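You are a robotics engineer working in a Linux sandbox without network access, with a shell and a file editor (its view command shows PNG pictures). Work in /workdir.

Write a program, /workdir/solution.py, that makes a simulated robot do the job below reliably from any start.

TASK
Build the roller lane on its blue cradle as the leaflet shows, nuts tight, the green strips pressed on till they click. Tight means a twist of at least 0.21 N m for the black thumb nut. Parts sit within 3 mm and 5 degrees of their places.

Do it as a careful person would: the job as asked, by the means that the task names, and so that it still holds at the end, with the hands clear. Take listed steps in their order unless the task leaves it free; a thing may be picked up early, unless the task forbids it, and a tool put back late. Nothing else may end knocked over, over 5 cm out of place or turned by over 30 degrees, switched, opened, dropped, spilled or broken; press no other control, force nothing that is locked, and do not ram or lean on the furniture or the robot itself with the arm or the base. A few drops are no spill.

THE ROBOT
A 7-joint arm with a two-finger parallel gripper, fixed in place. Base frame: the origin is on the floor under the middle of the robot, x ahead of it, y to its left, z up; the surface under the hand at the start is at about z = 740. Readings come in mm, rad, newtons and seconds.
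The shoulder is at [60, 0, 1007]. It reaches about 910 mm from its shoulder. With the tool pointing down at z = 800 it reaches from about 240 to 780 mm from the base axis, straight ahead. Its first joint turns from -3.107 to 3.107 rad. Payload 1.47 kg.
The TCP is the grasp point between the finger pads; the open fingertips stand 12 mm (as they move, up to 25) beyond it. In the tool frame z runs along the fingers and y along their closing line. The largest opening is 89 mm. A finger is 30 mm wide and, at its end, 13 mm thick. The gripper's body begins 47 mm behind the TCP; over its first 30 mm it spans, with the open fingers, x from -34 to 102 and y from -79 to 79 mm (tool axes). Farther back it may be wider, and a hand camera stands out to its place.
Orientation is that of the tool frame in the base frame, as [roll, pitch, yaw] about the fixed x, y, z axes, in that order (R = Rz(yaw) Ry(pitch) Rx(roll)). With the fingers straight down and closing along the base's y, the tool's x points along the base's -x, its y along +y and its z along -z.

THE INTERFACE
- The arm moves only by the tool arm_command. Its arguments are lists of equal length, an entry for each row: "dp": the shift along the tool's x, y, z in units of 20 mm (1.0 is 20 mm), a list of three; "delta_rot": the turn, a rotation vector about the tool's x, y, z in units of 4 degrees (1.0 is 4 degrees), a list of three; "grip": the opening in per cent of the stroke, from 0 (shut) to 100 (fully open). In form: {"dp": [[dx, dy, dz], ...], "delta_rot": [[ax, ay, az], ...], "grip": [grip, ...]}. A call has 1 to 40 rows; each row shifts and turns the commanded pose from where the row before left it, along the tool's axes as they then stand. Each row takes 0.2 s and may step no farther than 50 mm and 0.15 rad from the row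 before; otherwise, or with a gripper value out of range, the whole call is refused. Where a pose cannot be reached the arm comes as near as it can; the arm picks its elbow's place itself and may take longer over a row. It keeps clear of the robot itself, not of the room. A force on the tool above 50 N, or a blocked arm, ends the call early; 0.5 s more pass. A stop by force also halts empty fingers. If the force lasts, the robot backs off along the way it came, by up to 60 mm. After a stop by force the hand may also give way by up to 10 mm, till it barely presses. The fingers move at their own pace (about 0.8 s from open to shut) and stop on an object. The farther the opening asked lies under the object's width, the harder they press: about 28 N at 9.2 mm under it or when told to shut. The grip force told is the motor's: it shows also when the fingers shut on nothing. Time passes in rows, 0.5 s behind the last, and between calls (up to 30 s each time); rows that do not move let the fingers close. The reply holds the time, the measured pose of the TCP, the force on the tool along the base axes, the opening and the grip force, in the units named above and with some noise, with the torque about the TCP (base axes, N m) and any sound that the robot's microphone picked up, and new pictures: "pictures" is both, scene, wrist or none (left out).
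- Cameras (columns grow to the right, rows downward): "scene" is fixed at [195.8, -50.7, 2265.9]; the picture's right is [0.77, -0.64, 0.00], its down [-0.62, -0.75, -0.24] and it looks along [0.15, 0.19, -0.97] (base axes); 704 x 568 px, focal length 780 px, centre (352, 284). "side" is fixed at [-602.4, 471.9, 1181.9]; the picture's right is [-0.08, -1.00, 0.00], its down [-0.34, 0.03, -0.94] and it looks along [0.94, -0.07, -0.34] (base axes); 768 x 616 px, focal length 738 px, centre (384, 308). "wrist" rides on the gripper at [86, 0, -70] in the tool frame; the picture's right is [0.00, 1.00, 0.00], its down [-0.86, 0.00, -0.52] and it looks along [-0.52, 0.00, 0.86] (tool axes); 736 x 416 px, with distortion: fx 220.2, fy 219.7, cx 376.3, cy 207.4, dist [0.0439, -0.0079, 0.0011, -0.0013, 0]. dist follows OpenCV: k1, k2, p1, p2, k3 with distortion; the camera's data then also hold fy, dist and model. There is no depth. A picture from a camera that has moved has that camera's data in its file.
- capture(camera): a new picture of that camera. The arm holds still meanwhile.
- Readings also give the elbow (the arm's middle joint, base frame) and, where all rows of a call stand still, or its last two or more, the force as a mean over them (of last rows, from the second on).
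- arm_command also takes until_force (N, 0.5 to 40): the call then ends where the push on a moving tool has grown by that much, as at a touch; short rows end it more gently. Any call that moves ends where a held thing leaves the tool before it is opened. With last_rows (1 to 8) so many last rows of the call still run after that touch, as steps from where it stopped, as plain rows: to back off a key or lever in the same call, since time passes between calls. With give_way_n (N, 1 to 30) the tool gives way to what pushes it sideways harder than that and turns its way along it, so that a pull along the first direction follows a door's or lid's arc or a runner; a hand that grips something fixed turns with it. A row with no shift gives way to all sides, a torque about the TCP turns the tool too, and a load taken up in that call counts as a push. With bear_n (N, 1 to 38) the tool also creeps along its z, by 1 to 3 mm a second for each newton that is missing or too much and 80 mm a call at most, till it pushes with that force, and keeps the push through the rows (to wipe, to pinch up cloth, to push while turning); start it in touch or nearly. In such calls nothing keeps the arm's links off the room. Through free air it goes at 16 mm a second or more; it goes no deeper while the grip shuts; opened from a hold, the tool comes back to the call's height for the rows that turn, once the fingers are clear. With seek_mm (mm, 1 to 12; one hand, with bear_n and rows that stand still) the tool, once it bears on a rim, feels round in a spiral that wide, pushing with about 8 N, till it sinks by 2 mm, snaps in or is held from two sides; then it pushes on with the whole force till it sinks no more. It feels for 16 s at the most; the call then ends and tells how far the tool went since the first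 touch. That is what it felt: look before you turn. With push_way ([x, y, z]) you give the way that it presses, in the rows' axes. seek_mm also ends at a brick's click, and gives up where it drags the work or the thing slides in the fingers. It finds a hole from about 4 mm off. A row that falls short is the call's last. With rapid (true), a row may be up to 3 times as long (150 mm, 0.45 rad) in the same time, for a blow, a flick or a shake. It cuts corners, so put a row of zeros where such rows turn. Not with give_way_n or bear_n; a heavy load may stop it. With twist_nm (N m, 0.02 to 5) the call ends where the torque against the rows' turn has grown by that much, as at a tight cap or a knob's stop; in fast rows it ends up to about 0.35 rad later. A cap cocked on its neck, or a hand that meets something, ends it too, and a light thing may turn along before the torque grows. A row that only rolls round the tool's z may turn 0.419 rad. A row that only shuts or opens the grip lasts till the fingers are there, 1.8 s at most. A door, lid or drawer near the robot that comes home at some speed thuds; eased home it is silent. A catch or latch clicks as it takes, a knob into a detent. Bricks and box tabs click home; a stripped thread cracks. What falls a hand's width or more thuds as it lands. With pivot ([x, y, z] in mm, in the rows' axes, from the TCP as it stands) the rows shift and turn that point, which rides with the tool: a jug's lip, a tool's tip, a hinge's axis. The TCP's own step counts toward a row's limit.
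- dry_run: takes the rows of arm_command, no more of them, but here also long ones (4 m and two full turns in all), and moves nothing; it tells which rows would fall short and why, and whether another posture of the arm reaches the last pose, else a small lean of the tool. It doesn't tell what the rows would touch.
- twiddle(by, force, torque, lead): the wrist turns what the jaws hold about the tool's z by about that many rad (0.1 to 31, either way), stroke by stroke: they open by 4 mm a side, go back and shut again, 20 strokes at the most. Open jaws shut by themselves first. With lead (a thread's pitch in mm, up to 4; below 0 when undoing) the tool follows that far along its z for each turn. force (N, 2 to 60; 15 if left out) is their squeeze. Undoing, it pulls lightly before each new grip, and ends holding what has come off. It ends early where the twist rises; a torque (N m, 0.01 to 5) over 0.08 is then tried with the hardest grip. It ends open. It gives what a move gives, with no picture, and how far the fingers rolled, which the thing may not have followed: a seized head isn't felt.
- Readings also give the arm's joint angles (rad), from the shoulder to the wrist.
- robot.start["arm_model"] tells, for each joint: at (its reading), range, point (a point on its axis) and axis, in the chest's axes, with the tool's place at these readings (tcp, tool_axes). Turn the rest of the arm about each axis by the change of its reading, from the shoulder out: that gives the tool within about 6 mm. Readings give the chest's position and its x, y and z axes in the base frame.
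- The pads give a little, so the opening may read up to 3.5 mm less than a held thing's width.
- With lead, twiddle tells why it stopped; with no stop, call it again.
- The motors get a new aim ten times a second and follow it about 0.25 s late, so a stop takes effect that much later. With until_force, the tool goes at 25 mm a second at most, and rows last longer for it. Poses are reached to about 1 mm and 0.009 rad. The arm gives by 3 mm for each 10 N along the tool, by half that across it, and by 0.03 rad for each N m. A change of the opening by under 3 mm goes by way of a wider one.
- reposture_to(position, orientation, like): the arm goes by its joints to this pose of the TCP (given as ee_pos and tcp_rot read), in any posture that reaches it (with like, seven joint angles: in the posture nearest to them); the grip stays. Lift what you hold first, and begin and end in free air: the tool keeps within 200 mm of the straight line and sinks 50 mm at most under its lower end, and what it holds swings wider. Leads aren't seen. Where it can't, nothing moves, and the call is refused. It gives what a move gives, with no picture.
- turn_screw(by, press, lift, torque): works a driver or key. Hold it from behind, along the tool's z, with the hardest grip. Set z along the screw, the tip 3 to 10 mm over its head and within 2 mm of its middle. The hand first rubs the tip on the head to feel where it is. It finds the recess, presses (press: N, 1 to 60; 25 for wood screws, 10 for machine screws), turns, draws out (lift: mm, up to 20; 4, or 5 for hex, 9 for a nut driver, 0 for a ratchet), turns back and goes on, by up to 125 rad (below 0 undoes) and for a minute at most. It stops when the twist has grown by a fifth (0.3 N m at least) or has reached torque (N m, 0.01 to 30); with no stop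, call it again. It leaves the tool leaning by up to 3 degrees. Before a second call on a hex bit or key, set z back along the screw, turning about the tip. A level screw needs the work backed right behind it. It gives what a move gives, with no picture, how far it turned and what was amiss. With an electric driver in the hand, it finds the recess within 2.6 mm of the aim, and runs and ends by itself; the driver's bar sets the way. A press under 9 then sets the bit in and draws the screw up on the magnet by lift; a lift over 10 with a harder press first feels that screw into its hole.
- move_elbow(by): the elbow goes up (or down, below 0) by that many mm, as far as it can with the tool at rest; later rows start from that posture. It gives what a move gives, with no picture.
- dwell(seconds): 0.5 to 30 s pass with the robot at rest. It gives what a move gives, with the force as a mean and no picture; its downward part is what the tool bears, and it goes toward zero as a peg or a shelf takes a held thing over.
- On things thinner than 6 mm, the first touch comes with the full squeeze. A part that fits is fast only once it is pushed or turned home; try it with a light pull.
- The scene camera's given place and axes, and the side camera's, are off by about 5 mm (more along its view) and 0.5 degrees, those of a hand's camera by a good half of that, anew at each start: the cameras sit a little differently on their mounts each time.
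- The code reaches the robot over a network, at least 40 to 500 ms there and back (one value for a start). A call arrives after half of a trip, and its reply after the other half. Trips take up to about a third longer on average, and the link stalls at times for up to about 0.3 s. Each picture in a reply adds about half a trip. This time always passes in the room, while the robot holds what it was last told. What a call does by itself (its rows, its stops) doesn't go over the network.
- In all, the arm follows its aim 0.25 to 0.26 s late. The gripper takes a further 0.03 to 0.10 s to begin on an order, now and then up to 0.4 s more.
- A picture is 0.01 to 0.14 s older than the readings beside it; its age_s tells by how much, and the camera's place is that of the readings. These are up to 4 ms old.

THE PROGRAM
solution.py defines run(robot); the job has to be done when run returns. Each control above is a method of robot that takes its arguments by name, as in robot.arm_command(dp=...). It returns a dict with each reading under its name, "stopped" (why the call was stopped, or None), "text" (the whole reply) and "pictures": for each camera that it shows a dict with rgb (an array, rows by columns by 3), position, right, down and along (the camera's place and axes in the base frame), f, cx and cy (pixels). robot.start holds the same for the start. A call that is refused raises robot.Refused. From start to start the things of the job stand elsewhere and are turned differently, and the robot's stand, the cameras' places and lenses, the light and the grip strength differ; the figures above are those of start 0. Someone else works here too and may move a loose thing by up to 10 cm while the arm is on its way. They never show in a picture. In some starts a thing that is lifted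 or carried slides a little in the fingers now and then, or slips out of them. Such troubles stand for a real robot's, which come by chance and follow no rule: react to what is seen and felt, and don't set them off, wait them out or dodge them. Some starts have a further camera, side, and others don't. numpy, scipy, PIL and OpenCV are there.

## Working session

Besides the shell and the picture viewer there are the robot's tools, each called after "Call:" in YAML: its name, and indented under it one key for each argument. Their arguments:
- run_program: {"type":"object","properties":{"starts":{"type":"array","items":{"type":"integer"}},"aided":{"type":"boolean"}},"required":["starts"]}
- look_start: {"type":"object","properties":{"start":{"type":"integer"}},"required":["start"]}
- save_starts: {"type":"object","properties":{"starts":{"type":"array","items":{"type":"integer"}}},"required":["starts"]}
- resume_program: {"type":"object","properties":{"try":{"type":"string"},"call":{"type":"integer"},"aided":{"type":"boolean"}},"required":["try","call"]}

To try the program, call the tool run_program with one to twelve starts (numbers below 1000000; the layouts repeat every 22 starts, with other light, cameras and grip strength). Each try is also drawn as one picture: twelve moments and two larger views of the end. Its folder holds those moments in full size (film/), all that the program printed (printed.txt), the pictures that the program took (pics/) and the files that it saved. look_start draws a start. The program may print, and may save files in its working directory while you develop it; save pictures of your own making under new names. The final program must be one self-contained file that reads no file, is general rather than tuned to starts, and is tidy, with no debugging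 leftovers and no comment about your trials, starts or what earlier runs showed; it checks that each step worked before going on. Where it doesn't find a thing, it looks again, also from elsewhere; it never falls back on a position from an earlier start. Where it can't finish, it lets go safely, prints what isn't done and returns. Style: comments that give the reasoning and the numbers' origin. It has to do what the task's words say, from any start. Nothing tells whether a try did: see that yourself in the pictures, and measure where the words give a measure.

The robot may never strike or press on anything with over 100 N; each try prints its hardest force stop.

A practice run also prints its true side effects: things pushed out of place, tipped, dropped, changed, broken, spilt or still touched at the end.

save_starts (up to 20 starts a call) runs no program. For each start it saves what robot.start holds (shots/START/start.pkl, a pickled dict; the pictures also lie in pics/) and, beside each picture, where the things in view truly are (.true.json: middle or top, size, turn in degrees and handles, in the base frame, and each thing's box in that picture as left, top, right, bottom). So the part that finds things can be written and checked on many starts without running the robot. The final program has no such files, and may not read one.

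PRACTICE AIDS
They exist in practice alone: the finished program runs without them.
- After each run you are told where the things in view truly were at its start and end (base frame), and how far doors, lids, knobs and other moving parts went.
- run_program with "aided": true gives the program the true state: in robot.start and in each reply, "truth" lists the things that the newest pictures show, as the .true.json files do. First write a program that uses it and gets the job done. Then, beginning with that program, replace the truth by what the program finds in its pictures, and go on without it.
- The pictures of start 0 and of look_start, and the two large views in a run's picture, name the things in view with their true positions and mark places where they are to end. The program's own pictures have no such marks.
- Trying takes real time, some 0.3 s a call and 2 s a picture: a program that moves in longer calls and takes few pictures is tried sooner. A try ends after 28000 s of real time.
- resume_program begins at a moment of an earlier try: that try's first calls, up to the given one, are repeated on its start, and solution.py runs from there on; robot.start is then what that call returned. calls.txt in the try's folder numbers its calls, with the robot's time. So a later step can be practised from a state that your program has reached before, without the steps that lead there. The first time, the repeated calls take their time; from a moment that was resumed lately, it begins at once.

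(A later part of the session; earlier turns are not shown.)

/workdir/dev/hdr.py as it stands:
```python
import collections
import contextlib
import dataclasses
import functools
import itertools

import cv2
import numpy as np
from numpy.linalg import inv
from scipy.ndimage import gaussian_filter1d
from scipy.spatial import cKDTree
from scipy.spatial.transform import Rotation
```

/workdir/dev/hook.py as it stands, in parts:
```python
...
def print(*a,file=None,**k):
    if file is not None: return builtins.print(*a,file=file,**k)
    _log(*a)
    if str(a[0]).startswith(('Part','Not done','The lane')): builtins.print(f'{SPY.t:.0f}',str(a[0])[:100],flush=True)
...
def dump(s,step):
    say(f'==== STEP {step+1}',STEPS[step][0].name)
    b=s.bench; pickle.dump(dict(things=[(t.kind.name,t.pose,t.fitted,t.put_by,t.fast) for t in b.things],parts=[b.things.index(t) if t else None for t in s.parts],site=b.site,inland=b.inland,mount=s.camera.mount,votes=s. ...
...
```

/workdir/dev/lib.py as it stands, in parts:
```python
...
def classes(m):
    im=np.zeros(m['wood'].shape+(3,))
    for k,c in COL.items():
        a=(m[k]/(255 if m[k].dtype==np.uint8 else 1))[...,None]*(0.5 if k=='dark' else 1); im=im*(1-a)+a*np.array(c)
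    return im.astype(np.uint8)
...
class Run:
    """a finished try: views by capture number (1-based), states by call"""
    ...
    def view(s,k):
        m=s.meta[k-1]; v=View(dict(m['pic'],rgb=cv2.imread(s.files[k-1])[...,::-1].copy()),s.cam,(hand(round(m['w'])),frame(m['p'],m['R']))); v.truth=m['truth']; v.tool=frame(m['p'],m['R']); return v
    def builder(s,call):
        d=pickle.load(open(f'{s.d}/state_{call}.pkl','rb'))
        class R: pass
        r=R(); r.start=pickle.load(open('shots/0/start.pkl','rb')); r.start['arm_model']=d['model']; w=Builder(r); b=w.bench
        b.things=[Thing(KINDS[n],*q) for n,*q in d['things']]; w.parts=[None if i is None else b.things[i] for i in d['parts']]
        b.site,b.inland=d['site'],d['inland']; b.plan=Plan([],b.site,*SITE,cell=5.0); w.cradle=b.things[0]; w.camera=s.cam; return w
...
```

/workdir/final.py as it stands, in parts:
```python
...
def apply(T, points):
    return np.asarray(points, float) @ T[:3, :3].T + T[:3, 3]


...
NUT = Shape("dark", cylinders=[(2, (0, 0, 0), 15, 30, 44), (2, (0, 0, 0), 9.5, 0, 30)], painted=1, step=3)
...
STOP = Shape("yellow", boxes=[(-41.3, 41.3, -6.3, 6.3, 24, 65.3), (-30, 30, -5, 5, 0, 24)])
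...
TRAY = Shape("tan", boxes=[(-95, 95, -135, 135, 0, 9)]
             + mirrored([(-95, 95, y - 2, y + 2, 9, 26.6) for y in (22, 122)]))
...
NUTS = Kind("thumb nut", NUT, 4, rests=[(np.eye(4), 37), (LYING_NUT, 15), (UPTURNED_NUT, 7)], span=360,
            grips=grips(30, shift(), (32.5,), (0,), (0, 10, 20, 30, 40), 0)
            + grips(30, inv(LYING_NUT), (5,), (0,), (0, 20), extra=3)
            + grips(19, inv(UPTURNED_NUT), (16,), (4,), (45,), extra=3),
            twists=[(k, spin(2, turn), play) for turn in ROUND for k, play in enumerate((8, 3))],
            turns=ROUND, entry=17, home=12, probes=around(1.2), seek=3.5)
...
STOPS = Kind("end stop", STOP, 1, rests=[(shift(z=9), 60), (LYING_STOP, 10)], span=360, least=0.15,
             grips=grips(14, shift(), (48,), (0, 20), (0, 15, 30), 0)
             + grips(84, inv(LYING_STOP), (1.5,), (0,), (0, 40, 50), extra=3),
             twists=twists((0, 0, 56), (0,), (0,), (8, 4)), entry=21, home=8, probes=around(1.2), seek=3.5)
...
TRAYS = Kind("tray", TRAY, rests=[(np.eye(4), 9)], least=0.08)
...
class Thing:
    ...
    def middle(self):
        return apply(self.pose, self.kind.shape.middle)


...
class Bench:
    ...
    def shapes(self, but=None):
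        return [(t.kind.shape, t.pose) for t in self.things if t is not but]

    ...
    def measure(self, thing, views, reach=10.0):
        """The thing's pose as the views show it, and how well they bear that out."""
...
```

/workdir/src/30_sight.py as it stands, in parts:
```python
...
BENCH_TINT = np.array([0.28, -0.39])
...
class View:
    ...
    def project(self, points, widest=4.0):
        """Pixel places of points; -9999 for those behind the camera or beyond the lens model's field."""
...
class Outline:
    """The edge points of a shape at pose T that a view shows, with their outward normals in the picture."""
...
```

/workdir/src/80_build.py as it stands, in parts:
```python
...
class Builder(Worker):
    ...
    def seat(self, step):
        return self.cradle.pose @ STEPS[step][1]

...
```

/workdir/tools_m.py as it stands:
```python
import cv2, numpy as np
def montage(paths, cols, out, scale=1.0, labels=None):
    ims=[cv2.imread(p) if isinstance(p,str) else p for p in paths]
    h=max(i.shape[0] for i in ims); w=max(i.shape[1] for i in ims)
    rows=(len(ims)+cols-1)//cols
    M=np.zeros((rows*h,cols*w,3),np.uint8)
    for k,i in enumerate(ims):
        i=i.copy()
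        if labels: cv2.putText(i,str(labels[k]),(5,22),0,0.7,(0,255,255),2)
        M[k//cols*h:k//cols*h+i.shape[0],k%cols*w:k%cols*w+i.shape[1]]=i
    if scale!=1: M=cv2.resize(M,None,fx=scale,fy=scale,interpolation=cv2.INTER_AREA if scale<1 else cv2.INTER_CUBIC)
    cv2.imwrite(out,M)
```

```bash
cd /workdir && grep -A24 "==== STEP 17" runs/019_start3/log.txt | head -24 | cut -c1-170; echo; grep -h "measure . end stop\|follow . end stop" runs/019_start{1,4,7,8,9,10,11,13,14}/log.txt | grep -E "\[ *-?1[78][0-9]\.[0-9 ] +-?[0-9]\.[0-9 ] " | cut -c1-170; echo; awk '$1>1160 && $1<1275' runs/019_start4/moves.txt | cut -c1-170 | awk '{print $1,$2,$3,$4,$5,$6,$7,$(NF-3),$(NF-2),$(NF-1),$NF}' | head -50; grep -m2 REFUSED runs/019_start4/log.txt | cut -c1-400
```

```text
1478 #818 p157 ==== STEP 17 end stop
1478 #818 p157 PICK end stop [276.5 171.1   9.3] y97.5 p0.0 r-0.0
1490 #826 p160   measure 3 end stop [276.5 171.8   9.1] y97.8 p0.0 r0.0 m0.84 moved 0.8  err[-1.1 -1.  -0.2] yaw -0.3 tilt 0 
1493 #829 p161   follow 1 end stop [276.2 171.3   9.1] y98.2 p0.0 r0.0 m0.49 moved 0.6  err[-0.8 -0.5 -0.2] yaw 0.2 tilt 0 
1493 #829 p161   measure 4 end stop [276.5 171.8   9.1] y97.7 p-0.0 r0.0 m0.68 moved 0.1  err[-1.1 -0.9 -0.2] yaw -0.3 tilt 0 
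1502 #833 p161   feel False [275.9 172.4  54. ] y97.7 p-0.1 r0.0 F [-0.2, -0.4, -0.4] M [-0.03, -0.04, -0.02]
1507 #837 p162   slide [ 0.   0.  -1.5] 0 deg planned  err[-0.9 -1.7 -0.9] yaw -0.1 tilt 1 
1507 #837 p162   cradle match 0.55 share 0.15
1516 #840 p162   feel True [177.3  -1.7   7.8] y90.0 p-0.2 r0.2 F [0.3, 1.0, 0.6] M [0.07, 0.0, 0.0]
1525 #848 p165   measure 3 end stop [185.6  -2.3   9.1] y90.0 p0.0 r-7.4 m0.57 moved 7.7  err[-4.7 -1.  -0.1] yaw -0.1 tilt 0 
1532 #854 p168   measure 3 end stop [186.2  -1.9   9.8] y90.0 p-0.0 r-7.7 m0.55 moved 1.0  err[-5.2 -1.4  0.6] yaw 0.0 tilt 0 
Part 17 (end stop): the end stop does not sit right.
1539 #860 p171   follow 3 cradle [-1.9 -2.6  0. ] y0.0 p-0.0 r-0.1 m0.48 moved 1.3  err[-0.8  0.2  0.2] yaw 0.0 tilt 0 
1539 #860 p171 ==== STEP 17 end stop
1539 #860 p171 PICK end stop [186.2  -1.9   9.8] y90.0 p-0.0 r-7.7
1549 #868 p174   measure 3 end stop [185.6  -2.    9.4] y90.0 p0.1 r-7.3 m0.54 moved 0.7  err[-4.9 -1.3  0.2] yaw -0.1 tilt 0 
1553 #871 p175   follow 1 end stop [186.   -2.2   9.4] y90.0 p0.1 r-7.3 m0.54 moved 0.4  err[-5.2 -1.1  0.2] yaw -0.1 tilt 0 
1553 #871 p175   measure 4 end stop [177.8  -1.9   8.9] y90.0 p0.0 r-0.0 m0.66 moved 7.8  err[-1.1 -1.5  0.7] yaw -0.0 tilt 0 
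1564 #878 p175   feel False [177.8  -2.2  54.2] y90.0 p0.0 r-0.1 F [-0.2, 0.5, -0.7] M [0.01, -0.03, 0.0]
1568 #882 p176   slide [0.  0.  0.5] 0 deg planned  err[-0.1 -0.9  0.6] yaw -0.0 tilt 1 
1568 #882 p176   cradle match 0.57 share 0.15
1578 #887 p176   feel True [177.3  -2.    8.8] y90.0 p0.0 r-0.0 F [0.1, 0.8, 0.5] M [0.04, 0.03, 0.0]
1587 #895 p179   measure 3 end stop [185.7  -2.2   9.2] y90.1 p0.1 r-7.3 m0.56 moved 9.2  err[-4.9 -1.1  0. ] yaw 0.0 tilt 0 
1594 #901 p182   measure 3 end stop [186.2  -1.9   9.8] y90.1 p-0.0 r-7.7 m0.55 moved 0.8  err[-5.2 -1.4  0.5] yaw 0.0 tilt 0 

1482 #916 p186   measure 3 end stop [179.9  -2.5   9.4] y90.2 p-0.1 r-0.1 m0.73 moved 2.1  err[-0.6 -1.3  1. ] yaw -0.1 tilt 0 
1701 #974 p226   measure 3 end stop [176.4   2.6   9. ] y90.7 p-0.0 r-0.0 m0.63 moved 1.3  err[-0.9 -0.3  0.9] yaw 0.5 tilt 0 
1498 #841 p181   measure 3 end stop [181.9   2.5   9.7] y90.7 p-0.0 r-0.1 m0.70 moved 1.5  err[-1.2 -1.1  1. ] yaw 0.5 tilt 0 
1355 #814 p166   measure 3 end stop [180.1   1.    9.5] y89.5 p-0.0 r-0.1 m0.90 moved 1.7  err[-0.1 -1.3  1.2] yaw 0.4 tilt 0 
1774 #957 p185   measure 3 end stop [181.    3.3   9.1] y90.1 p-0.0 r-0.1 m0.75 moved 1.3  err[-0.2 -1.9  0.7] yaw 0.1 tilt 0 
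1738 #1003 p212   measure 3 end stop [175.8  -2.    9.5] y90.8 p-0.1 r-0.1 m0.85 moved 1.4  err[-0.1 -1.3  0.7] yaw 0.9 tilt 0 
1538 #970 p215   measure 3 end stop [188.8  -2.5   9.6] y89.9 p-0.0 r-7.7 m0.59 moved 7.7  err[-3.7  0.1  0.3] yaw -0.2 tilt 0 
1544 #976 p218   measure 3 end stop [189.3  -2.4   9.9] y89.9 p-0.1 r-8.0 m0.55 moved 0.6  err[-4.   0.   0.5] yaw -0.2 tilt 0 
1559 #990 p224   measure 3 end stop [184.   -2.5   9. ] y89.9 p-0.0 r-3.1 m0.60 moved 5.3  err[-1.5  0.1  0.4] yaw -0.2 tilt 0 
1563 #993 p225   follow 1 end stop [183.6  -2.5   9.1] y90.7 p-0.0 r-3.1 m0.66 moved 0.4  err[-1.   0.2  0.4] yaw 0.6 tilt 0 
1563 #993 p225   measure 4 end stop [180.8  -2.3   9.1] y89.8 p-0.0 r-0.1 m0.73 moved 3.2  err[ 0.1 -0.1  0.6] yaw -0.3 tilt 0 
1592 #1015 p229   measure 3 end stop [181.2  -2.6   9.5] y90.0 p-0.1 r-0.1 m0.70 moved 1.5  err[-0.4  0.2  1. ] yaw -0.1 tilt 0 
1476 #917 p174   measure 3 end stop [179.   -4.4   9. ] y89.3 p0.0 r0.1 m0.74 moved 0.8  err[-1.2 -0.1  1.3] yaw 0.4 tilt 0 
1415 #829 p162   measure 3 end stop [178.7   1.4   9.1] y90.6 p-0.1 r-0.1 m0.75 moved 1.2  err[-1.1 -1.1  0.8] yaw 0.8 tilt 0 

1160.5 #622 arm_ n=32 {'until_force': 5} p=[375.7, force on the to
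1161.7 #623 arm_ n=1 p=[375.6, 207.0, 798.9] -0.01] w=27.7 q3=-1.67 q7=1.18
1163.2 #624 arm_ n=4 p=[375.0, 207.7, 828.7] 0.01] w=27.7 q3=-2.05 q7=1.10
1166.5 #625 arm_ n=12 p=[404.2, 217.1, 884.1] 0.02] w=27.7 q3=-2.10 q7=0.23
1166.5 #626 capture 127    1166.5 #626 capture 127
1168.4 #627 arm_ n=4 p=[332.4, 249.9, 883.2] 0.02] w=27.7 q3=-2.05 q7=-0.22
1168.4 #628 capture 128    1168.4 #628 capture 128
1170.6 #629 arm_ n=4 p=[402.8, 139.3, 882.5] 0.0] w=27.7 q3=-2.19 q7=-0.47
1170.6 #630 capture 129    1170.6 #630 capture 129
1174.0 #631 arm_ n=1 p=[402.5, 139.7, 882.4] 0.03] w=34.1 q3=-2.19 q7=-0.47
1177.0 #632 arm_ n=10 p=[585.1, 477.0, 824.1] 0.02] w=34.1 q3=-2.11 q7=0.98
1177.0 #633 capture 130    1177.0 #633 capture 130
1178.5 #634 arm_ n=4 p=[576.6, 505.4, 835.8] arm can: row 2
1179.5 #635 arm_ n=2 p=[576.6, 505.9, 835.6] can: row 1 (r
1180.5 #636 arm_ n=3 p=[580.5, 503.0, 835.6] can: row 1 (
1181.8 #637 arm_ n=3 p=[638.6, 435.9, 836.3] 0.0] w=34.1 q3=-1.59 q7=0.59
1181.8 #638 capture 131    1181.8 #638 capture 131
1184.5 #640 arm_ n=1 p=[639.7, 434.9, 836.6] -0.04] w=34.1 q3=-1.59 q7=0.59
1185.6 #641 arm_ n=3 p=[640.4, 467.5, 824.9] can: row 2 (ro
1188.2 #642 arm_ n=9 p=[427.6, 215.5, 896.7] 0.02] w=34.1 q3=-1.38 q7=0.83
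1188.2 #643 capture 132    1188.2 #643 capture 132
1190.4 #644 arm_ n=4 p=[339.2, 257.8, 902.8] 0.01] w=34.1 q3=-1.20 q7=1.14
1190.4 #645 capture 133    1190.4 #645 capture 133
1192.5 #646 arm_ n=5 p=[419.2, 117.1, 902.7] 0.03] w=34.1 q3=-1.17 q7=0.74
1192.5 #647 capture 134    1192.5 #647 capture 134
1195.9 #648 arm_ n=1 p=[418.9, 117.4, 902.5] -0.01] w=34.1 q3=-1.17 q7=0.75
1198.9 #649 arm_ n=11 p=[585.7, 478.1, 823.7] -0.05] w=34.1 q3=-1.54 q7=0.81
1198.9 #650 capture 135    1198.9 #650 capture 135
1200.5 #651 arm_ n=4 p=[580.4, 505.2, 834.0] can: row 2 (r
1201.6 #652 arm_ n=2 p=[579.4, 506.0, 833.8] can: row 1 (
1202.5 #653 arm_ n=3 p=[582.3, 503.3, 834.5] row 1 (row 1:
1203.9 #654 arm_ n=3 p=[639.8, 436.4, 834.4] -0.01] w=34.1 q3=-1.55 q7=0.57
1203.9 #655 capture 136    1203.9 #655 capture 136
1206.5 #657 arm_ n=1 p=[640.6, 435.5, 834.3] 0.01] w=34.1 q3=-1.55 q7=0.57
1207.8 #658 arm_ n=3 p=[641.9, 467.3, 823.3] can: row 2 (
1210.5 #659 arm_ n=9 p=[427.5, 213.1, 897.5] 0.0] w=34.1 q3=-1.35 q7=0.84
1210.5 #660 capture 137    1210.5 #660 capture 137
1212.4 #661 arm_ n=4 p=[338.7, 255.1, 904.0] -0.02] w=34.1 q3=-1.19 q7=1.14
1212.4 #662 capture 138    1212.4 #662 capture 138
1214.6 #663 arm_ n=5 p=[419.8, 116.0, 903.1] -0.03] w=34.1 q3=-1.16 q7=0.74
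1214.6 #664 capture 139    1214.6 #664 capture 139
1217.9 #665 arm_ n=1 p=[419.7, 116.1, 903.9] 0.02] w=34.1 q3=-1.16 q7=0.74
1220.9 #666 arm_ n=11 p=[585.6, 475.9, 824.8] -0.01] w=34.1 q3=-1.53 q7=0.79
1220.9 #667 capture 140    1220.9 #667 capture 140
1222.4 #668 arm_ n=4 p=[579.1, 505.1, 836.4] can: row 2 (r
1223.3 #669 arm_ n=2 p=[578.6, 505.6, 836.4] can: row 1 (r
1224.2 #670 arm_ n=3 p=[582.4, 501.9, 836.6] can: row 1 (row
1226.3 #671 arm_ n=3 p=[639.1, 436.3, 837.3] 0.0] w=34.1 q3=-1.57 q7=0.59
1226.3 #672 capture 141    1226.3 #672 capture 141
1229.7 #674 arm_ n=1 p=[639.6, 435.7, 837.9] -0.01] w=34.1 q3=-1.57 q7=0.59
1182 #639 REFUSED reposture_to it found no way there; nothing moved
1204 #656 REFUSED reposture_to it found no way there; nothing moved
```

```bash
cd /workdir && sed -n '/#634 /p;/#641 /p' runs/019_start4/moves.txt | cut -c1-420; awk '$1>1040 && $1<1161' runs/019_start4/moves.txt | grep -v capture | sed -E 's/ F=.* w=/ w=/' | cut -c1-110 | sed -n '8,60p'; grep -n "63[4-5]" runs/019_start4/calls.txt | head -3 | cut -c1-300; grep REFUSED runs/01*/log.txt | cut -c1-150 | awk -F: '{print $1}' | uniq -c; for d in runs/019_*; do echo -n "$(grep -o 'q3=[-0-9.]*' $d/moves.txt | cut -d= -f2 | sort -g | sed -n '1p;$p' | tr '\n' ' ')| "; done
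```

```text
1178.5 #634 arm_ n=4  p=[576.6, 505.4, 835.8] F=[-1.5, 0.5, -0.2] M=[-0.03, -0.05, -0.04] w=34.1 q3=-1.62 q7=0.75 ['out of reach, approached as far as the arm can: row 2 (row 2: joint 1 at its end (1 is at the shoulder); short']
1185.6 #641 arm_ n=3  p=[640.4, 467.5, 824.9] F=[-0.3, 1.1, 1.0] M=[-0.01, 0.0, -0.02] w=34.1 q3=-1.58 q7=0.58 ['out of reach, approached as far as the arm can: row 2 (row 2: joint 1 at its end (1 is at the shoulder); short']
1055.1 #562 arm_ n=9  p=[401.5, 299.5, 884.8] w=27.9 q3=-0.20 q7=-0.05 
1057.8 #564 arm_ n=4  p=[328.3, 321.5, 883.6] w=27.9 q3=-0.13 q7=0.16 
1060.6 #566 arm_ n=4  p=[413.9, 223.0, 883.2] w=27.9 q3=-0.28 q7=-0.14 
1064.1 #568 arm_ n=1  p=[414.0, 222.9, 883.2] w=33.6 q3=-0.28 q7=-0.14 
1068.1 #569 arm_ n=15  p=[403.6, -144.9, 846.2] w=33.6 q3=0.36 q7=0.23 
1071.2 #571 arm_ n=6  p=[488.3, -109.7, 884.2] w=33.6 q3=-0.33 q7=0.14 
1074.0 #573 arm_ n=4  p=[435.6, -233.5, 882.6] w=33.6 q3=-0.47 q7=-0.17 
1075.9 #575 repo n=0  p=[436.6, -232.8, 883.7] w=33.6 q3=-0.47 q7=-0.17 
1077.4 #576 arm_ n=1  p=[436.6, -232.9, 883.5] w=33.6 q3=-0.47 q7=-0.17 
1078.9 #577 arm_ n=4  p=[483.3, -181.1, 818.4] w=33.6 q3=-0.36 q7=-0.48 
1080.9 #579 arm_ n=1  p=[483.0, -181.0, 813.3] w=33.6 q3=-0.36 q7=-0.49 
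1083.4 #580 arm_ n=9 {'until_force': 6} p=[483.5, -180.6, 790.2] w=33.6 q3=-0.34 q7=-0.52 
1084.5 #581 arm_ n=1  p=[483.6, -180.4, 790.1] w=21.7 q3=-0.34 q7=-0.52 
1086.2 #582 arm_ n=5 {'until_force': 9} p=[484.2, -180.8, 810.4] w=21.7 q3=-0.35 q7=-0.49 
1087.9 #583 arm_ n=3  p=[483.1, -180.3, 862.7] w=21.7 q3=-0.37 q7=-0.44 
1092.2 #584 arm_ n=18  p=[391.1, 248.5, 863.7] w=21.7 q3=0.21 q7=0.64 
1093.3 #585 arm_ n=2  p=[390.8, 248.2, 827.0] w=21.7 q3=0.22 q7=0.65 
1095.2 #587 arm_ n=2  p=[390.1, 247.4, 815.1] w=21.7 q3=0.21 q7=0.66 
1096.2 #588 arm_ n=1  p=[390.5, 247.7, 815.5] w=21.7 q3=0.21 q7=0.66 
1097.1 #589 arm_ n=1  p=[389.7, 248.5, 815.4] w=21.7 q3=0.22 q7=0.67 
1098.0 #590 arm_ n=1  p=[389.6, 246.9, 815.1] w=21.7 q3=0.21 q7=0.66 
1103.7 #591 arm_ n=32 {'until_force': 5} p=[390.0, 248.6, 794.0] w=21.7 q3=0.21 q7=0.68 ['stopped in row 25: t
1104.8 #592 arm_ n=1  p=[389.8, 246.9, 794.1] w=27.6 q3=0.21 q7=0.68 
1106.3 #593 arm_ n=4  p=[389.6, 247.9, 824.6] w=27.6 q3=0.22 q7=0.66 
1108.9 #594 arm_ n=9  p=[404.2, 257.8, 884.8] w=27.6 q3=0.25 q7=0.04 
1110.9 #596 arm_ n=4  p=[331.7, 285.0, 883.3] w=27.6 q3=0.33 q7=0.11 
1112.8 #598 arm_ n=4  p=[409.3, 180.0, 883.9] w=27.6 q3=0.14 q7=-0.20 
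1120.3 #600 arm_ n=1  p=[408.9, 180.4, 883.8] w=33.5 q3=0.15 q7=-0.20 
1123.5 #601 arm_ n=11  p=[444.6, 603.4, 824.3] w=33.5 q3=0.07 q7=0.34 
1125.5 #603 arm_ n=4  p=[407.4, 668.7, 852.3] w=33.5 q3=0.23 q7=0.21 
1128.2 #605 arm_ n=4  p=[520.4, 596.8, 852.9] w=33.5 q3=0.26 q7=-0.00 
1129.8 #607 repo n=0  p=[520.0, 596.7, 852.6] w=33.5 q3=0.01 q7=-0.10 
1133.4 #608 arm_ n=1  p=[520.5, 596.3, 852.4] w=33.5 q3=0.01 q7=-0.11 
1136.0 #609 arm_ n=9  p=[492.4, 664.1, 800.7] w=33.5 q3=0.40 q7=-0.98 
1137.9 #611 arm_ n=1  p=[492.1, 664.3, 794.2] w=33.5 q3=0.40 q7=-0.98 
1138.8 #612 arm_ n=1  p=[492.6, 664.5, 793.6] w=33.5 q3=0.40 q7=-0.98 
1141.4 #613 arm_ n=9 {'until_force': 6} p=[492.8, 664.9, 772.7] w=33.5 q3=0.40 q7=-0.99 
1142.7 #614 arm_ n=1  p=[493.1, 664.6, 773.0] w=21.5 q3=0.40 q7=-0.99 
1144.4 #615 arm_ n=5 {'until_force': 9} p=[493.1, 664.8, 793.0] w=21.5 q3=0.40 q7=-0.98 
1146.2 #616 arm_ n=3  p=[493.1, 664.5, 853.5] w=21.5 q3=0.40 q7=-0.94 
1150.6 #617 arm_ n=19  p=[376.6, 208.7, 854.5] w=21.5 q3=-2.29 q7=1.01 
1151.5 #618 arm_ n=1  p=[377.5, 208.9, 831.9] w=21.5 q3=-2.07 q7=1.10 
1153.3 #620 arm_ n=2  p=[375.7, 208.3, 822.4] w=21.5 q3=-1.97 q7=1.13 
1154.2 #621 arm_ n=1  p=[376.0, 207.9, 822.9] w=21.5 q3=-1.98 q7=1.12 
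1160.5 #622 arm_ n=32 {'until_force': 5} p=[375.7, 208.6, 799.2] w=21.5 q3=-1.66 q7=1.18 ['stopped in row 28: 
328:328 634.5 s arm_command
634:634 1178.5 s arm_command
635:635 1179.5 s arm_command
      3 runs/019_start4/log.txt
-1.30 1.70 | -2.17 1.36 | -2.10 0.87 | -1.14 1.04 | -1.05 0.94 | -1.27 0.82 | -0.66 1.05 | -1.10 0.85 | -2.29 1.01 | -1.02 1.88 | -0.99 0.92 | -1.30 1.36 | 
```

```bash
cd /workdir && export OMP_NUM_THREADS=1 OPENBLAS_NUM_THREADS=1 && cat > dev/n8.py <<'E'
exec(open('dev/lib.py').read())
R=Run('019_start3'); w=R.builder(818); b=w.bench
V=[R.view(k) for k in (163,164,165)]
stop=[t for t in b.things if t.kind is STOPS][0]; stop.pose=w.seat(16)
T,a=b.measure(stop,V); print(a)
ims=[]
for P in (stop.pose,T):
    for v in V:
        im=cv2.resize((255*(v.rgb[...,::-1]/255)**0.75).astype(np.uint8),None,fx=3,fy=3,interpolation=cv2.INTER_CUBIC)
        if P is T: im=cv2.resize(classes(v.maps),None,fx=3,fy=3)
        o=Outline(v,STOP,P,b.shapes(stop))
        for (x,y),r in zip((o.uv+0.5)*3-0.5,o.rim): cv2.circle(im,(int(x),int(y)),2,(255,0,0) if r else (255,0,255),-1)
        u=(v.project(stop.middle[None])[0]*3).astype(int); im=cv2.copyMakeBorder(im,*[240]*4,0); ims.append(im[u[1]:u[1]+480,u[0]:u[0]+480])
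montage(ims,3,'t.png')
E
python3 dev/n8.py
```

```text
0.5709391169949323
```

View /workdir/t.png

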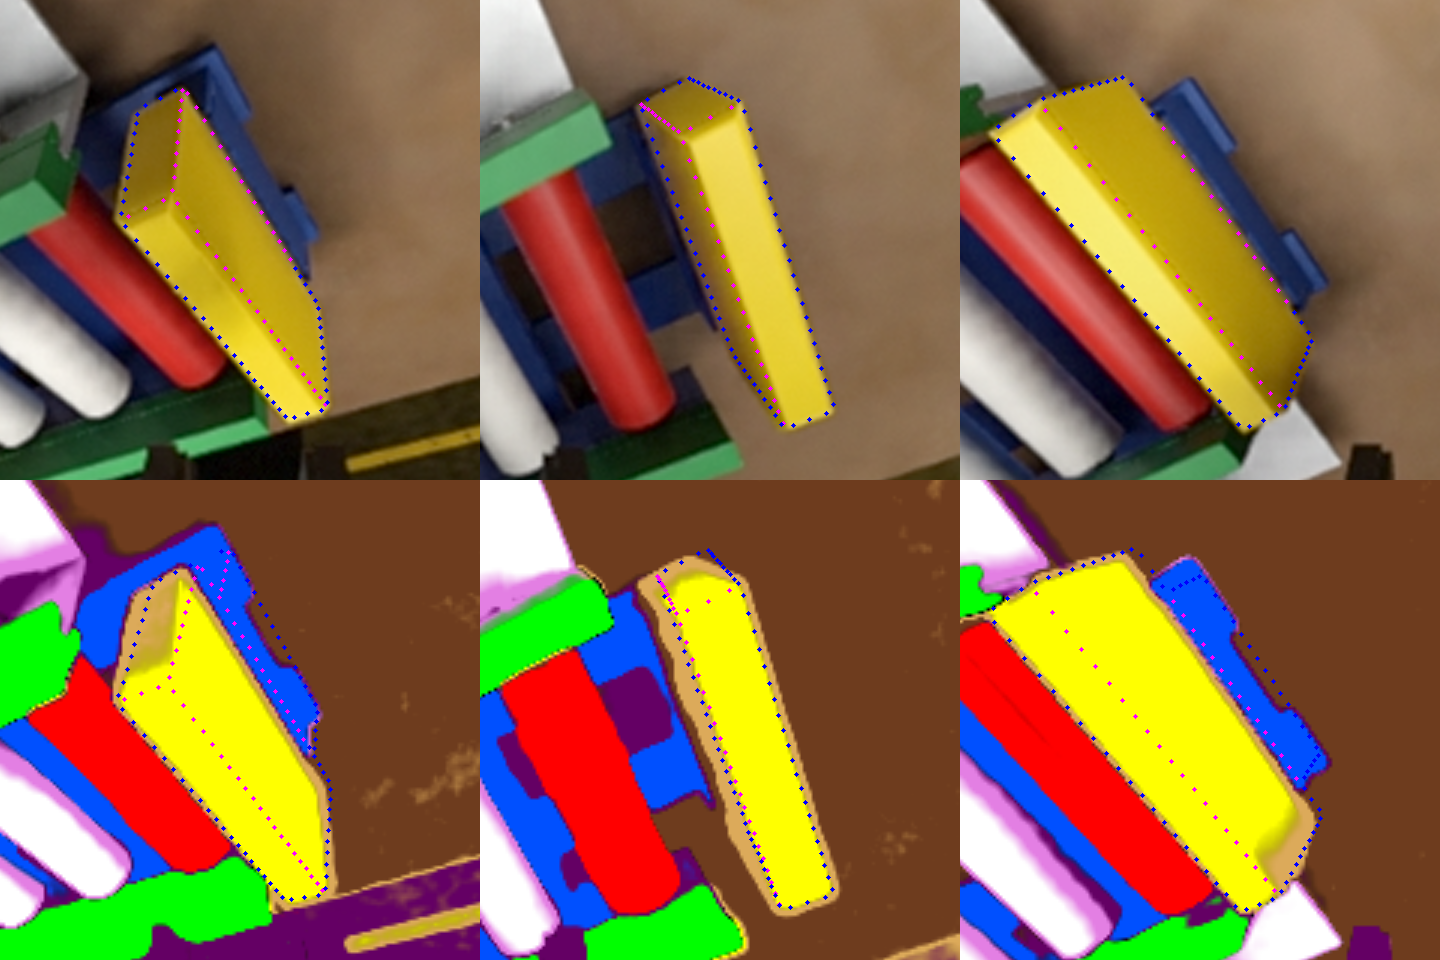

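```bash
cd /workdir && export OMP_NUM_THREADS=1 OPENBLAS_NUM_THREADS=1 && cat > dev/n9.py <<'E'
exec(open('dev/lib.py').read())
rng=np.random.default_rng(0); S=collections.defaultdict(list)
def ratios(v):
    rgb=cv2.GaussianBlur(v.rgb.astype(np.float32),(0,0),0.6)+5; c=v.camera.tint-BENCH_TINT
    return np.dstack([np.log(rgb[...,0]/rgb[...,1])-c[0],np.log(rgb[...,2]/rgb[...,1])-c[1],np.log(rgb.mean(2)/v.camera.level)]).astype(np.float32)
def poly(v,P):
    uv=v.project(P); m=np.zeros(v.open.shape,np.uint8)
    if (uv>-999).all(): cv2.fillConvexPoly(m,cv2.convexHull(uv.astype(np.int32)),1)
    return m
for d in sorted(glob.glob('runs/019_*')):
    R=Run(d[5:]); w=R.builder(int(sorted(glob.glob(d+'/state_2[78].pkl'))[0].split('_')[-1][:-4])); b=w.bench
    for k in list(range(2,16))+list(range(30,46,2)):
        v=R.view(k); X=ratios(v); ok=v.open>250; K=np.ones((5,5))
        allm=np.zeros(ok.shape,np.uint8)
        for t in b.things:
            for c in t.kind.shape.corners: allm|=poly(v,apply(t.pose,c))
            if t.kind is STOPS: S['stop'].append(X[(cv2.erode(poly(v,apply(t.pose,STOP.corners[0])),K)>0)&ok][::3])
            if t.kind is NUTS and k<16:
                h,s=[poly(v,apply(t.pose,c)) for c in NUT.corners]
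                S['stem'].append(X[(cv2.erode(s,K)>0)&(cv2.dilate(h,K)==0)&ok])
            if t.kind is TRAYS and k<16: S['tray'].append(X[(cv2.erode(poly(v,apply(t.pose,TRAY.corners[0])),K)>0)&ok][::40])
        if k<16:
            top=poly(v,apply(b.site,[(x,y,0) for x in(-150,450) for y in (-60,300)]))
            S['bench'].append(X[(top>0)&(cv2.dilate(allm,K)==0)&ok][::60])
            fl=poly(v,apply(b.site,[(x,y,0) for x in(100,500) for y in (-200,-400)])); S['floor'].append(X[(fl>0)&ok][::40])
S={k:np.vstack(x) for k,x in S.items()}; pickle.dump(S,open('cols.pkl','wb'))
cols=dict(bench=(60,110,200),floor=(200,200,200),tray=(255,160,60),stop=(0,255,255),stem=(255,0,255))
im=np.zeros((700,1400,3),np.uint8)
for k,c in cols.items():
    P=S[k][rng.choice(len(S[k]),5000)]
    for a,b_,l in P:
        cv2.circle(im,(int((a+0.1)*700),int(-b_*270)),0,c,-1); cv2.circle(im,(int(1150+l*200),int(-b_*270)),0,c,-1)
for b_ in np.arange(0,2.6,0.25): cv2.putText(im,f'{-b_}',(0,int(b_*270)+5),0,0.5,(255,255,255))
for a in np.arange(0,0.9,0.1): cv2.putText(im,f'{a:.1f}',(int((a+0.1)*700)-10,690),0,0.5,(255,255,255))
for l in np.arange(-2,1.1,0.5): cv2.putText(im,f'{l:.1f}',(int(1150+l*200)-10,690),0,0.5,(255,255,255))
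cv2.imwrite('t.png',cv2.dilate(im,np.ones((2,2))))
E
time python3 dev/n9.py
```

```text
real	0m40.817s
user	0m33.724s
sys	0m6.395s
```

View /workdir/t.png

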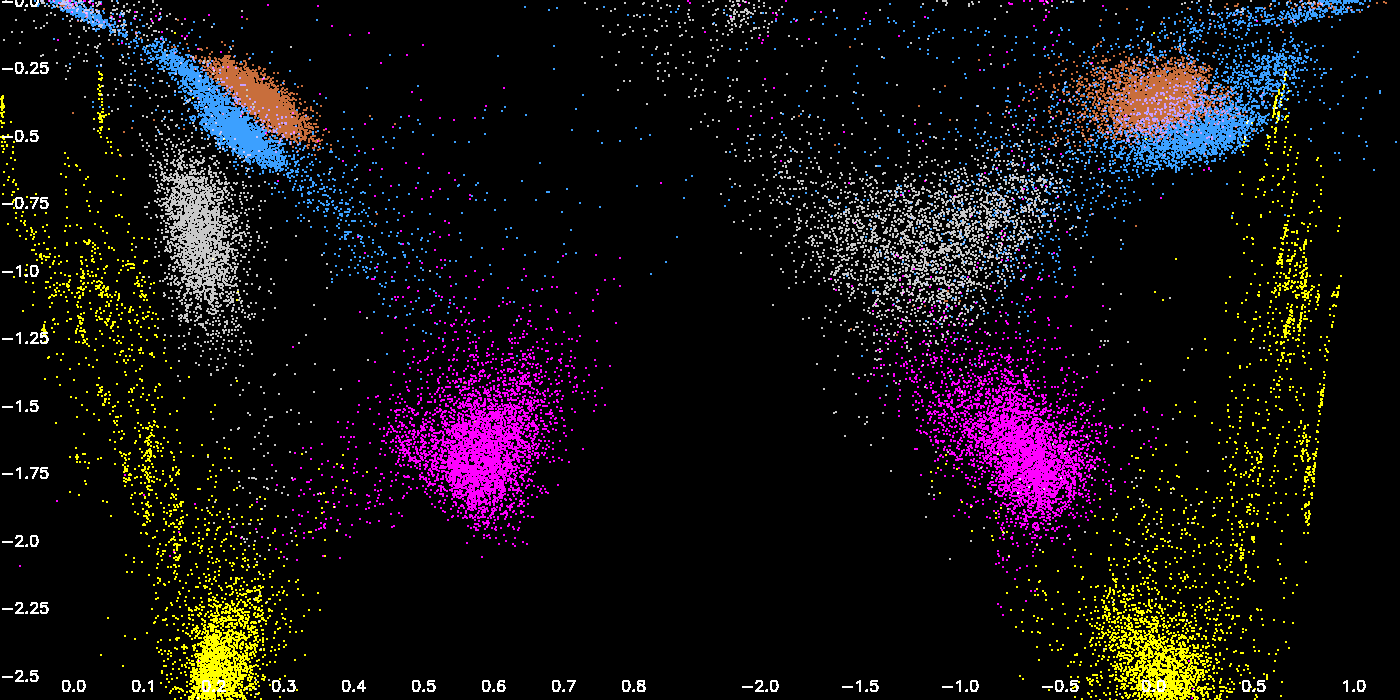

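```bash
cd /workdir && export OMP_NUM_THREADS=1 OPENBLAS_NUM_THREADS=1 && cat > dev/n10.py <<'E'
exec(open('dev/lib.py').read())
def ratios(v):
    rgb=cv2.GaussianBlur(v.rgb.astype(np.float32),(0,0),0.6)+5; c=v.camera.tint-BENCH_TINT
    return np.dstack([np.log(rgb[...,0]/rgb[...,1])-c[0],np.log(rgb[...,2]/rgb[...,1])-c[1],np.log(rgb.mean(2)/v.camera.level)]).astype(np.float32)
R=Run('019_start15')
v=R.view(71); print(ratios(v)[50:90:4,452].T)
v=R.view(50); print(ratios(v)[177:192:2,392].T)
R=Run('019_start2')
ims=[]
for k in range(20,60):
    v=R.view(k); t=[t for t in v.truth if 'nut' in t['name'] and t['tilt']>50]
    if t:
        u=v.project(np.array([t[0]['centre']]))[0]
        if 30<u[0]<700 and 30<u[1]<370 and v.open[int(u[1]),int(u[0])]:
            x,y=u.astype(int); ims.append((k,cv2.resize(v.rgb[y-30:y+30,x-30:x+30,::-1],None,fx=3,fy=3),t[0]))
print([k for k,_,_ in ims],ims[0][2])
montage([i for _,i,_ in ims],8,'t.png',labels=[k for k,_,_ in ims])
E
python3 dev/n10.py
```

```text
[[ 0.27  0.32  0.29  0.25 -0.08  0.02  0.24  0.28  0.32  0.28]
 [-0.43 -1.27 -1.38 -1.25 -0.45 -0.65 -1.21 -1.39 -1.39 -0.44]
 [-0.08 -0.04  0.04  0.14  0.59  0.5   0.12 -0.11 -0.21 -0.13]]
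[[ 0.36  0.31  0.2  -0.02 -0.08  0.11  0.26  0.29]
 [-1.39 -1.4  -0.89 -0.26 -0.2  -0.57 -1.17 -0.89]
 [-0.39 -0.17  0.1   0.57  0.63  0.35 -0.04 -0.19]]
[25, 26, 27, 28, 31, 32, 33, 39, 41, 44, 46, 47, 50, 51, 55, 57, 59] {'name': 'black thumb nut', 'centre': [493.0, 226.0, 753.0], 'size': [30.0, 30.0, 44.0], 'yaw': 46.0, 'tilt': 80, 'foot_top_z': [730.0, 777.0]}
```

View /workdir/t.png

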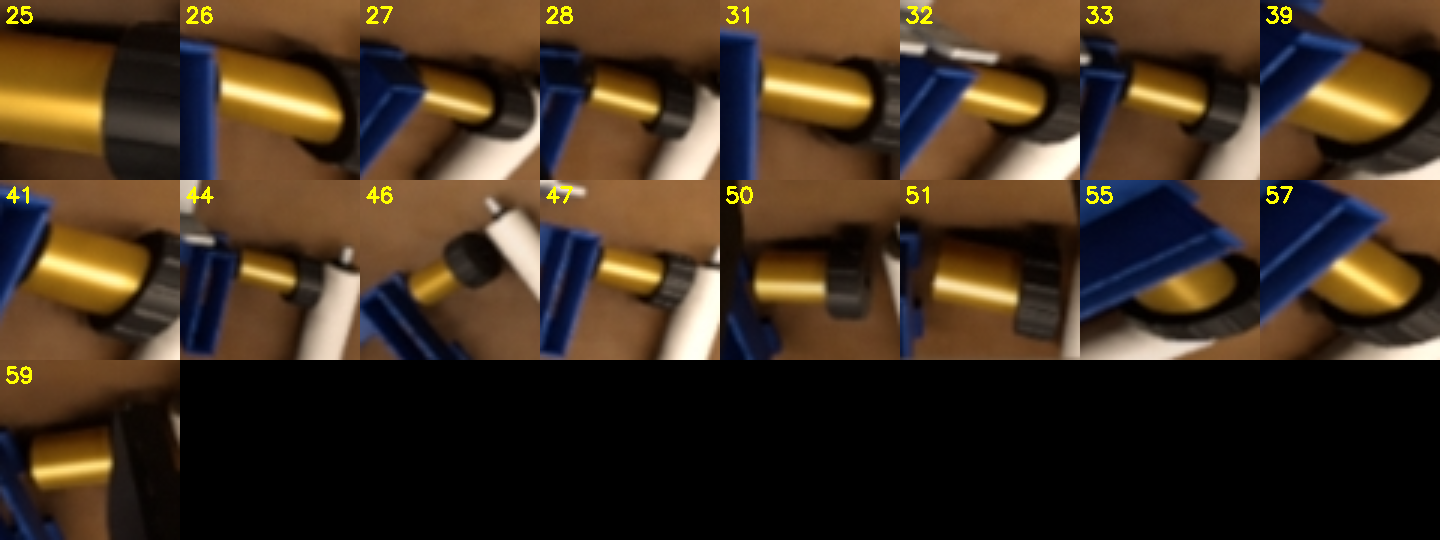

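```bash
cd /workdir && sed -n 28,47p runs/019_start10/log.txt | cut -c1-170; grep "tray \[" runs/019_start10/log.txt; echo; sed -n 103,109p runs/019_start13/log.txt | cut -c1-170; grep -h "cradle match" runs/019_*/log.txt | awk '{print $6,$8}' | sort -n | head -8 | tr '\n' '|'; echo; sed -n 190,230p runs/019_start11/log.txt | cut -c1-170
```

```text
111 #38 p16   measure 4 red roller [-165.1   53.8   10.9] y111.7 p-0.0 r-0.1 m0.83 moved 0.1  err[ 1.4 -0.8 -0.2] yaw -0.3 tilt 8 
122 #45 p16   feel False [-165.    53.3   29.7] y111.6 p0.2 r-0.2 F [-0.3, 0.2, 0.2] M [-0.01, -0.03, 0.0]
122 #45 p16 PUT DOWN [295. 135.  11.] y90.0 p-0.0 r-0.0
130 #49 p17   slide [-1.   0.   0.5] 0 deg planned  err[ 1.7 -0.7  0.2] yaw -0.1 tilt 9 
137 #54 p17   feel True [297.  135.9  12.1] y89.9 p0.2 r0.1 F [0.4, -0.4, 0.7] M [-0.01, 0.0, 0.0]
139 #56 p17 PICK white roller [-208.8 -101.6   11.2] y14.1 p0.0 r-0.0
153 #65 p20   measure 3 white roller [-209.9 -101.7   11.3] y13.9 p0.0 r-0.0 m0.65 moved 1.1  err[-0.1  1.1  0.2] yaw -0.0 tilt 8 
157 #68 p21   follow 1 white roller [-208.5 -101.2   11.3] y13.9 p0.0 r-0.0 m0.98 moved 1.5  err[1.4 1.2 0.1] yaw -0.0 tilt 8 
157 #68 p21   measure 4 white roller [-209.8 -101.6   11.4] y13.9 p-0.0 r-0.0 m0.79 moved 0.1  err[-0.1  1.1  0.2] yaw -0.0 tilt 8 
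164 #73 p21   feel empty stopped [-223.1 -104.7   31.9] y-166.2 p0.1 r-0.4
Part 1 (rail): the fingers met something on the way down to the white roller.
174 #80 p24   follow 3 cradle [-2.4 -3.1  0. ] y-0.0 p0.2 r-0.0 m0.68 moved 0.2  err[-0.   1.   0.1] yaw 0.0 tilt 0 
174 #80 p24 ==== STEP 1 rail
174 #80 p24 PICK white roller [-209.8 -101.6   11.4] y13.9 p-0.0 r-0.0
187 #88 p27   measure 3 white roller [-209.9 -101.6   11.1] y13.9 p-0.0 r-0.0 m0.69 moved 0.2  err[-0.1  1.2  0. ] yaw -0.1 tilt 8 
190 #91 p28   follow 1 white roller [-208.8 -101.1   11. ] y13.7 p-0.0 r-0.0 m0.93 moved 1.1  err[ 1.   1.4 -0.1] yaw -0.2 tilt 8 
190 #91 p28   measure 4 white roller [-209.9 -101.6   11.2] y13.8 p-0.0 r-0.0 m0.79 moved 0.0  err[-0.1  1.2  0. ] yaw -0.1 tilt 8 
200 #97 p28   feel False [-210.1 -103.1   32. ] y13.7 p-0.3 r0.2 F [-0.1, -0.1, 0.4] M [-0.01, 0.0, -0.02]
200 #97 p28 PUT DOWN [405. 135.  11.] y-90.0 p0.0 r0.0
209 #101 p29   slide [0. 0. 1.] -1 deg planned  err[-0.3  0.4  0.3] yaw 0.2 tilt 8 
       tray [-297.7   66.1   -0.4] y-0.0 p0.0 r-0.1

676 #382 p66   follow 1 thumb nut [474.8  66.2  -0.5] y0.0 p-0.0 r0.0 m1.00 moved 0.6  no truth
676 #382 p66   measure 4 thumb nut [475.1  66.3  -0.5] y0.0 p-0.1 r0.0 m0.84 moved 0.3  no truth
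682 #386 p66   feel False [476.2  66.1  19.9] y-149.8 p0.0 r0.0 F [-0.2, 0.2, -1.1] M [0.02, -0.01, -0.02]
690 #390 p67   slide [ 0.   0.  -1.5] 0 deg planned  no truth
690 #390 p67   cradle match 0.17 share 0.39
Part 6 (thumb nut): the cradle is not where it was.
690 #390 p67 PUT DOWN [475.1  66.3  -0.5] y0.0 p-0.1 r0.0
0.17 0.39|0.25 0.34|0.25 0.39|0.30 0.39|0.32 0.17|0.35 0.37|0.36 0.16|0.36 0.37|
1138 #683 p132 PICK white roller [-411.1  180.7   10.4] y82.7 p-0.0 r-0.1
1153 #691 p135   measure 3 white roller [-410.9  181.7   10.5] y82.7 p0.0 r-0.1 m0.80 moved 1.0  err[-0.3  0.3  0.2] yaw -0.4 tilt 8 
1153 #691 p135   plan white roller None 1.1s
1153 #691 p135 PICK white roller [-410.9  181.7   10.5] y82.7 p0.0 r-0.1
1164 #699 p138   measure 3 white roller [-410.9  181.3   10.5] y82.7 p-0.0 r-0.1 m0.80 moved 0.4  err[-0.7  0.2  0.2] yaw -0.4 tilt 8 
1164 #699 p138   plan white roller [47.  -2.1 19.6] dir [-0.0, 0.1, -0.99] 34 cost 5.6 roll 39 1.3s
1168 #702 p139   follow 1 white roller [-411.2  180.    10.4] y83.0 p0.0 r-0.1 m0.82 moved 1.3  err[-2.   0.3  0.1] yaw -0.1 tilt 8 
1168 #702 p139   measure 4 white roller [-410.9  181.3   10.5] y82.8 p-0.0 r-0.1 m0.81 moved 0.1  err[-0.6  0.2  0.1] yaw -0.3 tilt 8 
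1176 #707 p139   feel False [-410.8  180.7   29.4] y82.9 p0.3 r5.9 F [-0.1, 0.0, -0.2] M [0.02, -0.04, -0.02]
1176 #707 p139 PUT DOWN [275. -35.  11.] y90.0 p-0.0 r0.0
1185 #711 p140   slide [ 0.   0.  -1.5] 3 deg planned  err[-1.  -0.2  1.1] yaw -0.3 tilt 11 
1189 #713 p140   feel True [274.  -34.2  11.5] y89.8 p0.1 r0.2 F [-1.1, 0.3, 0.3] M [0.0, -0.02, -0.02]
Part 13 (white roller): the white roller had to be laid down and taken anew.
1198 #721 p143   follow 3 cradle [ 2.7 -2.4 -0.4] y0.0 p0.3 r-0.1 m0.70 moved 0.2  err[-0.5 -0.5  0.1] yaw -0.1 tilt 0 
1198 #721 p143 ==== STEP 13 white roller
1198 #721 p143 PICK white roller [274.  -34.2  11.5] y89.8 p0.1 r0.2
1208 #729 p146   measure 3 white roller [273.7 -34.6  12. ] y89.7 p-0.0 r-0.1 m0.93 moved 0.7  err[-0.6  1.2  0.3] yaw -0.4 tilt 8 
1212 #732 p147   follow 1 white roller [274.1 -33.9  11.9] y89.7 p-0.0 r-0.1 m0.73 moved 0.8  err[0.1 0.8 0.2] yaw -0.4 tilt 8 
1212 #732 p147   measure 4 white roller [273.9 -34.2  11.6] y89.8 p-0.0 r-0.1 m0.84 moved 0.6  err[-0.2  1.  -0.1] yaw -0.3 tilt 8 
1219 #736 p147   feel True [273.5 -33.7  30.7] y90.0 p-0.2 r-0.2 F [0.1, -0.9, -0.5] M [-0.01, 0.0, 0.0]
Part 13 (white roller): the white roller is not in the fingers.
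1221 #738 p147 SEARCH [527.2  46.2 770. ]
1229 #745 p150 discover 3 False 1s missing {}
       white roller [274.6 -32.7  11.7] y90.3 p-0.0 r-0.1
1237 #751 p153   follow 3 cradle [ 2.8 -2.4 -0.3] y0.0 p0.3 r-0.1 m0.68 moved 0.1  err[-0.4 -0.5  0.1] yaw -0.1 tilt 0 
1237 #751 p153 ==== STEP 13 white roller
1237 #751 p153 PICK white roller [274.6 -32.7  11.7] y90.3 p-0.0 r-0.1
1248 #759 p156   measure 3 white roller [274.6 -33.   11.9] y90.5 p-0.0 r-0.1 m0.93 moved 0.3  err[-0.4  0.3  0.2] yaw 0.4 tilt 8 
1251 #762 p157   follow 1 white roller [274.7 -32.5  11.8] y90.3 p-0.0 r-0.1 m0.74 moved 0.6  err[0.1 0.2 0.1] yaw 0.2 tilt 8 
1251 #762 p157   measure 4 white roller [274.6 -32.6  11.9] y90.4 p0.0 r-0.1 m0.85 moved 0.5  err[0.  0.3 0.2] yaw 0.3 tilt 8 
1259 #767 p157   feel False [275.4 -33.3  31.2] y90.3 p0.1 r-0.3 F [0.6, -0.1, -0.4] M [0.02, -0.01, 0.0]
      1261.4 #769 arm_ n=8  p=[528.0, 48.3, 848.0] F=[0.0, 2.0, 0.3] M=[-0.19, 0.02, -0.01] w=0.2 q3=0.13 q7=-0.67 ['stopped in row 2: the held thing left the tool; the c
Part 13 (white roller): a move ended early (stopped in row 2: the held thing left the tool; the commanded pose is now the measured one).
1264 #771 p157 SEARCH [527.8  48.  830.5]
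1272 #778 p160 discover 3 False 1s missing {}
       white roller [274.3 -33.   12.1] y90.4 p-0.0 r-0.1
1279 #784 p163   follow 3 cradle [ 2.6 -2.4 -0.3] y-0.0 p0.2 r-0.1 m0.68 moved 0.2  err[-0.6 -0.5  0.1] yaw -0.1 tilt 0 
1279 #784 p163 SEARCH None
1298 #797 p169 discover 6 False 0s missing {}
1298 #797 p169 ==== STEP 13 white roller
1298 #797 p169 PICK white roller [274.3 -33.   12.1] y90.4 p-0.0 r-0.1
```

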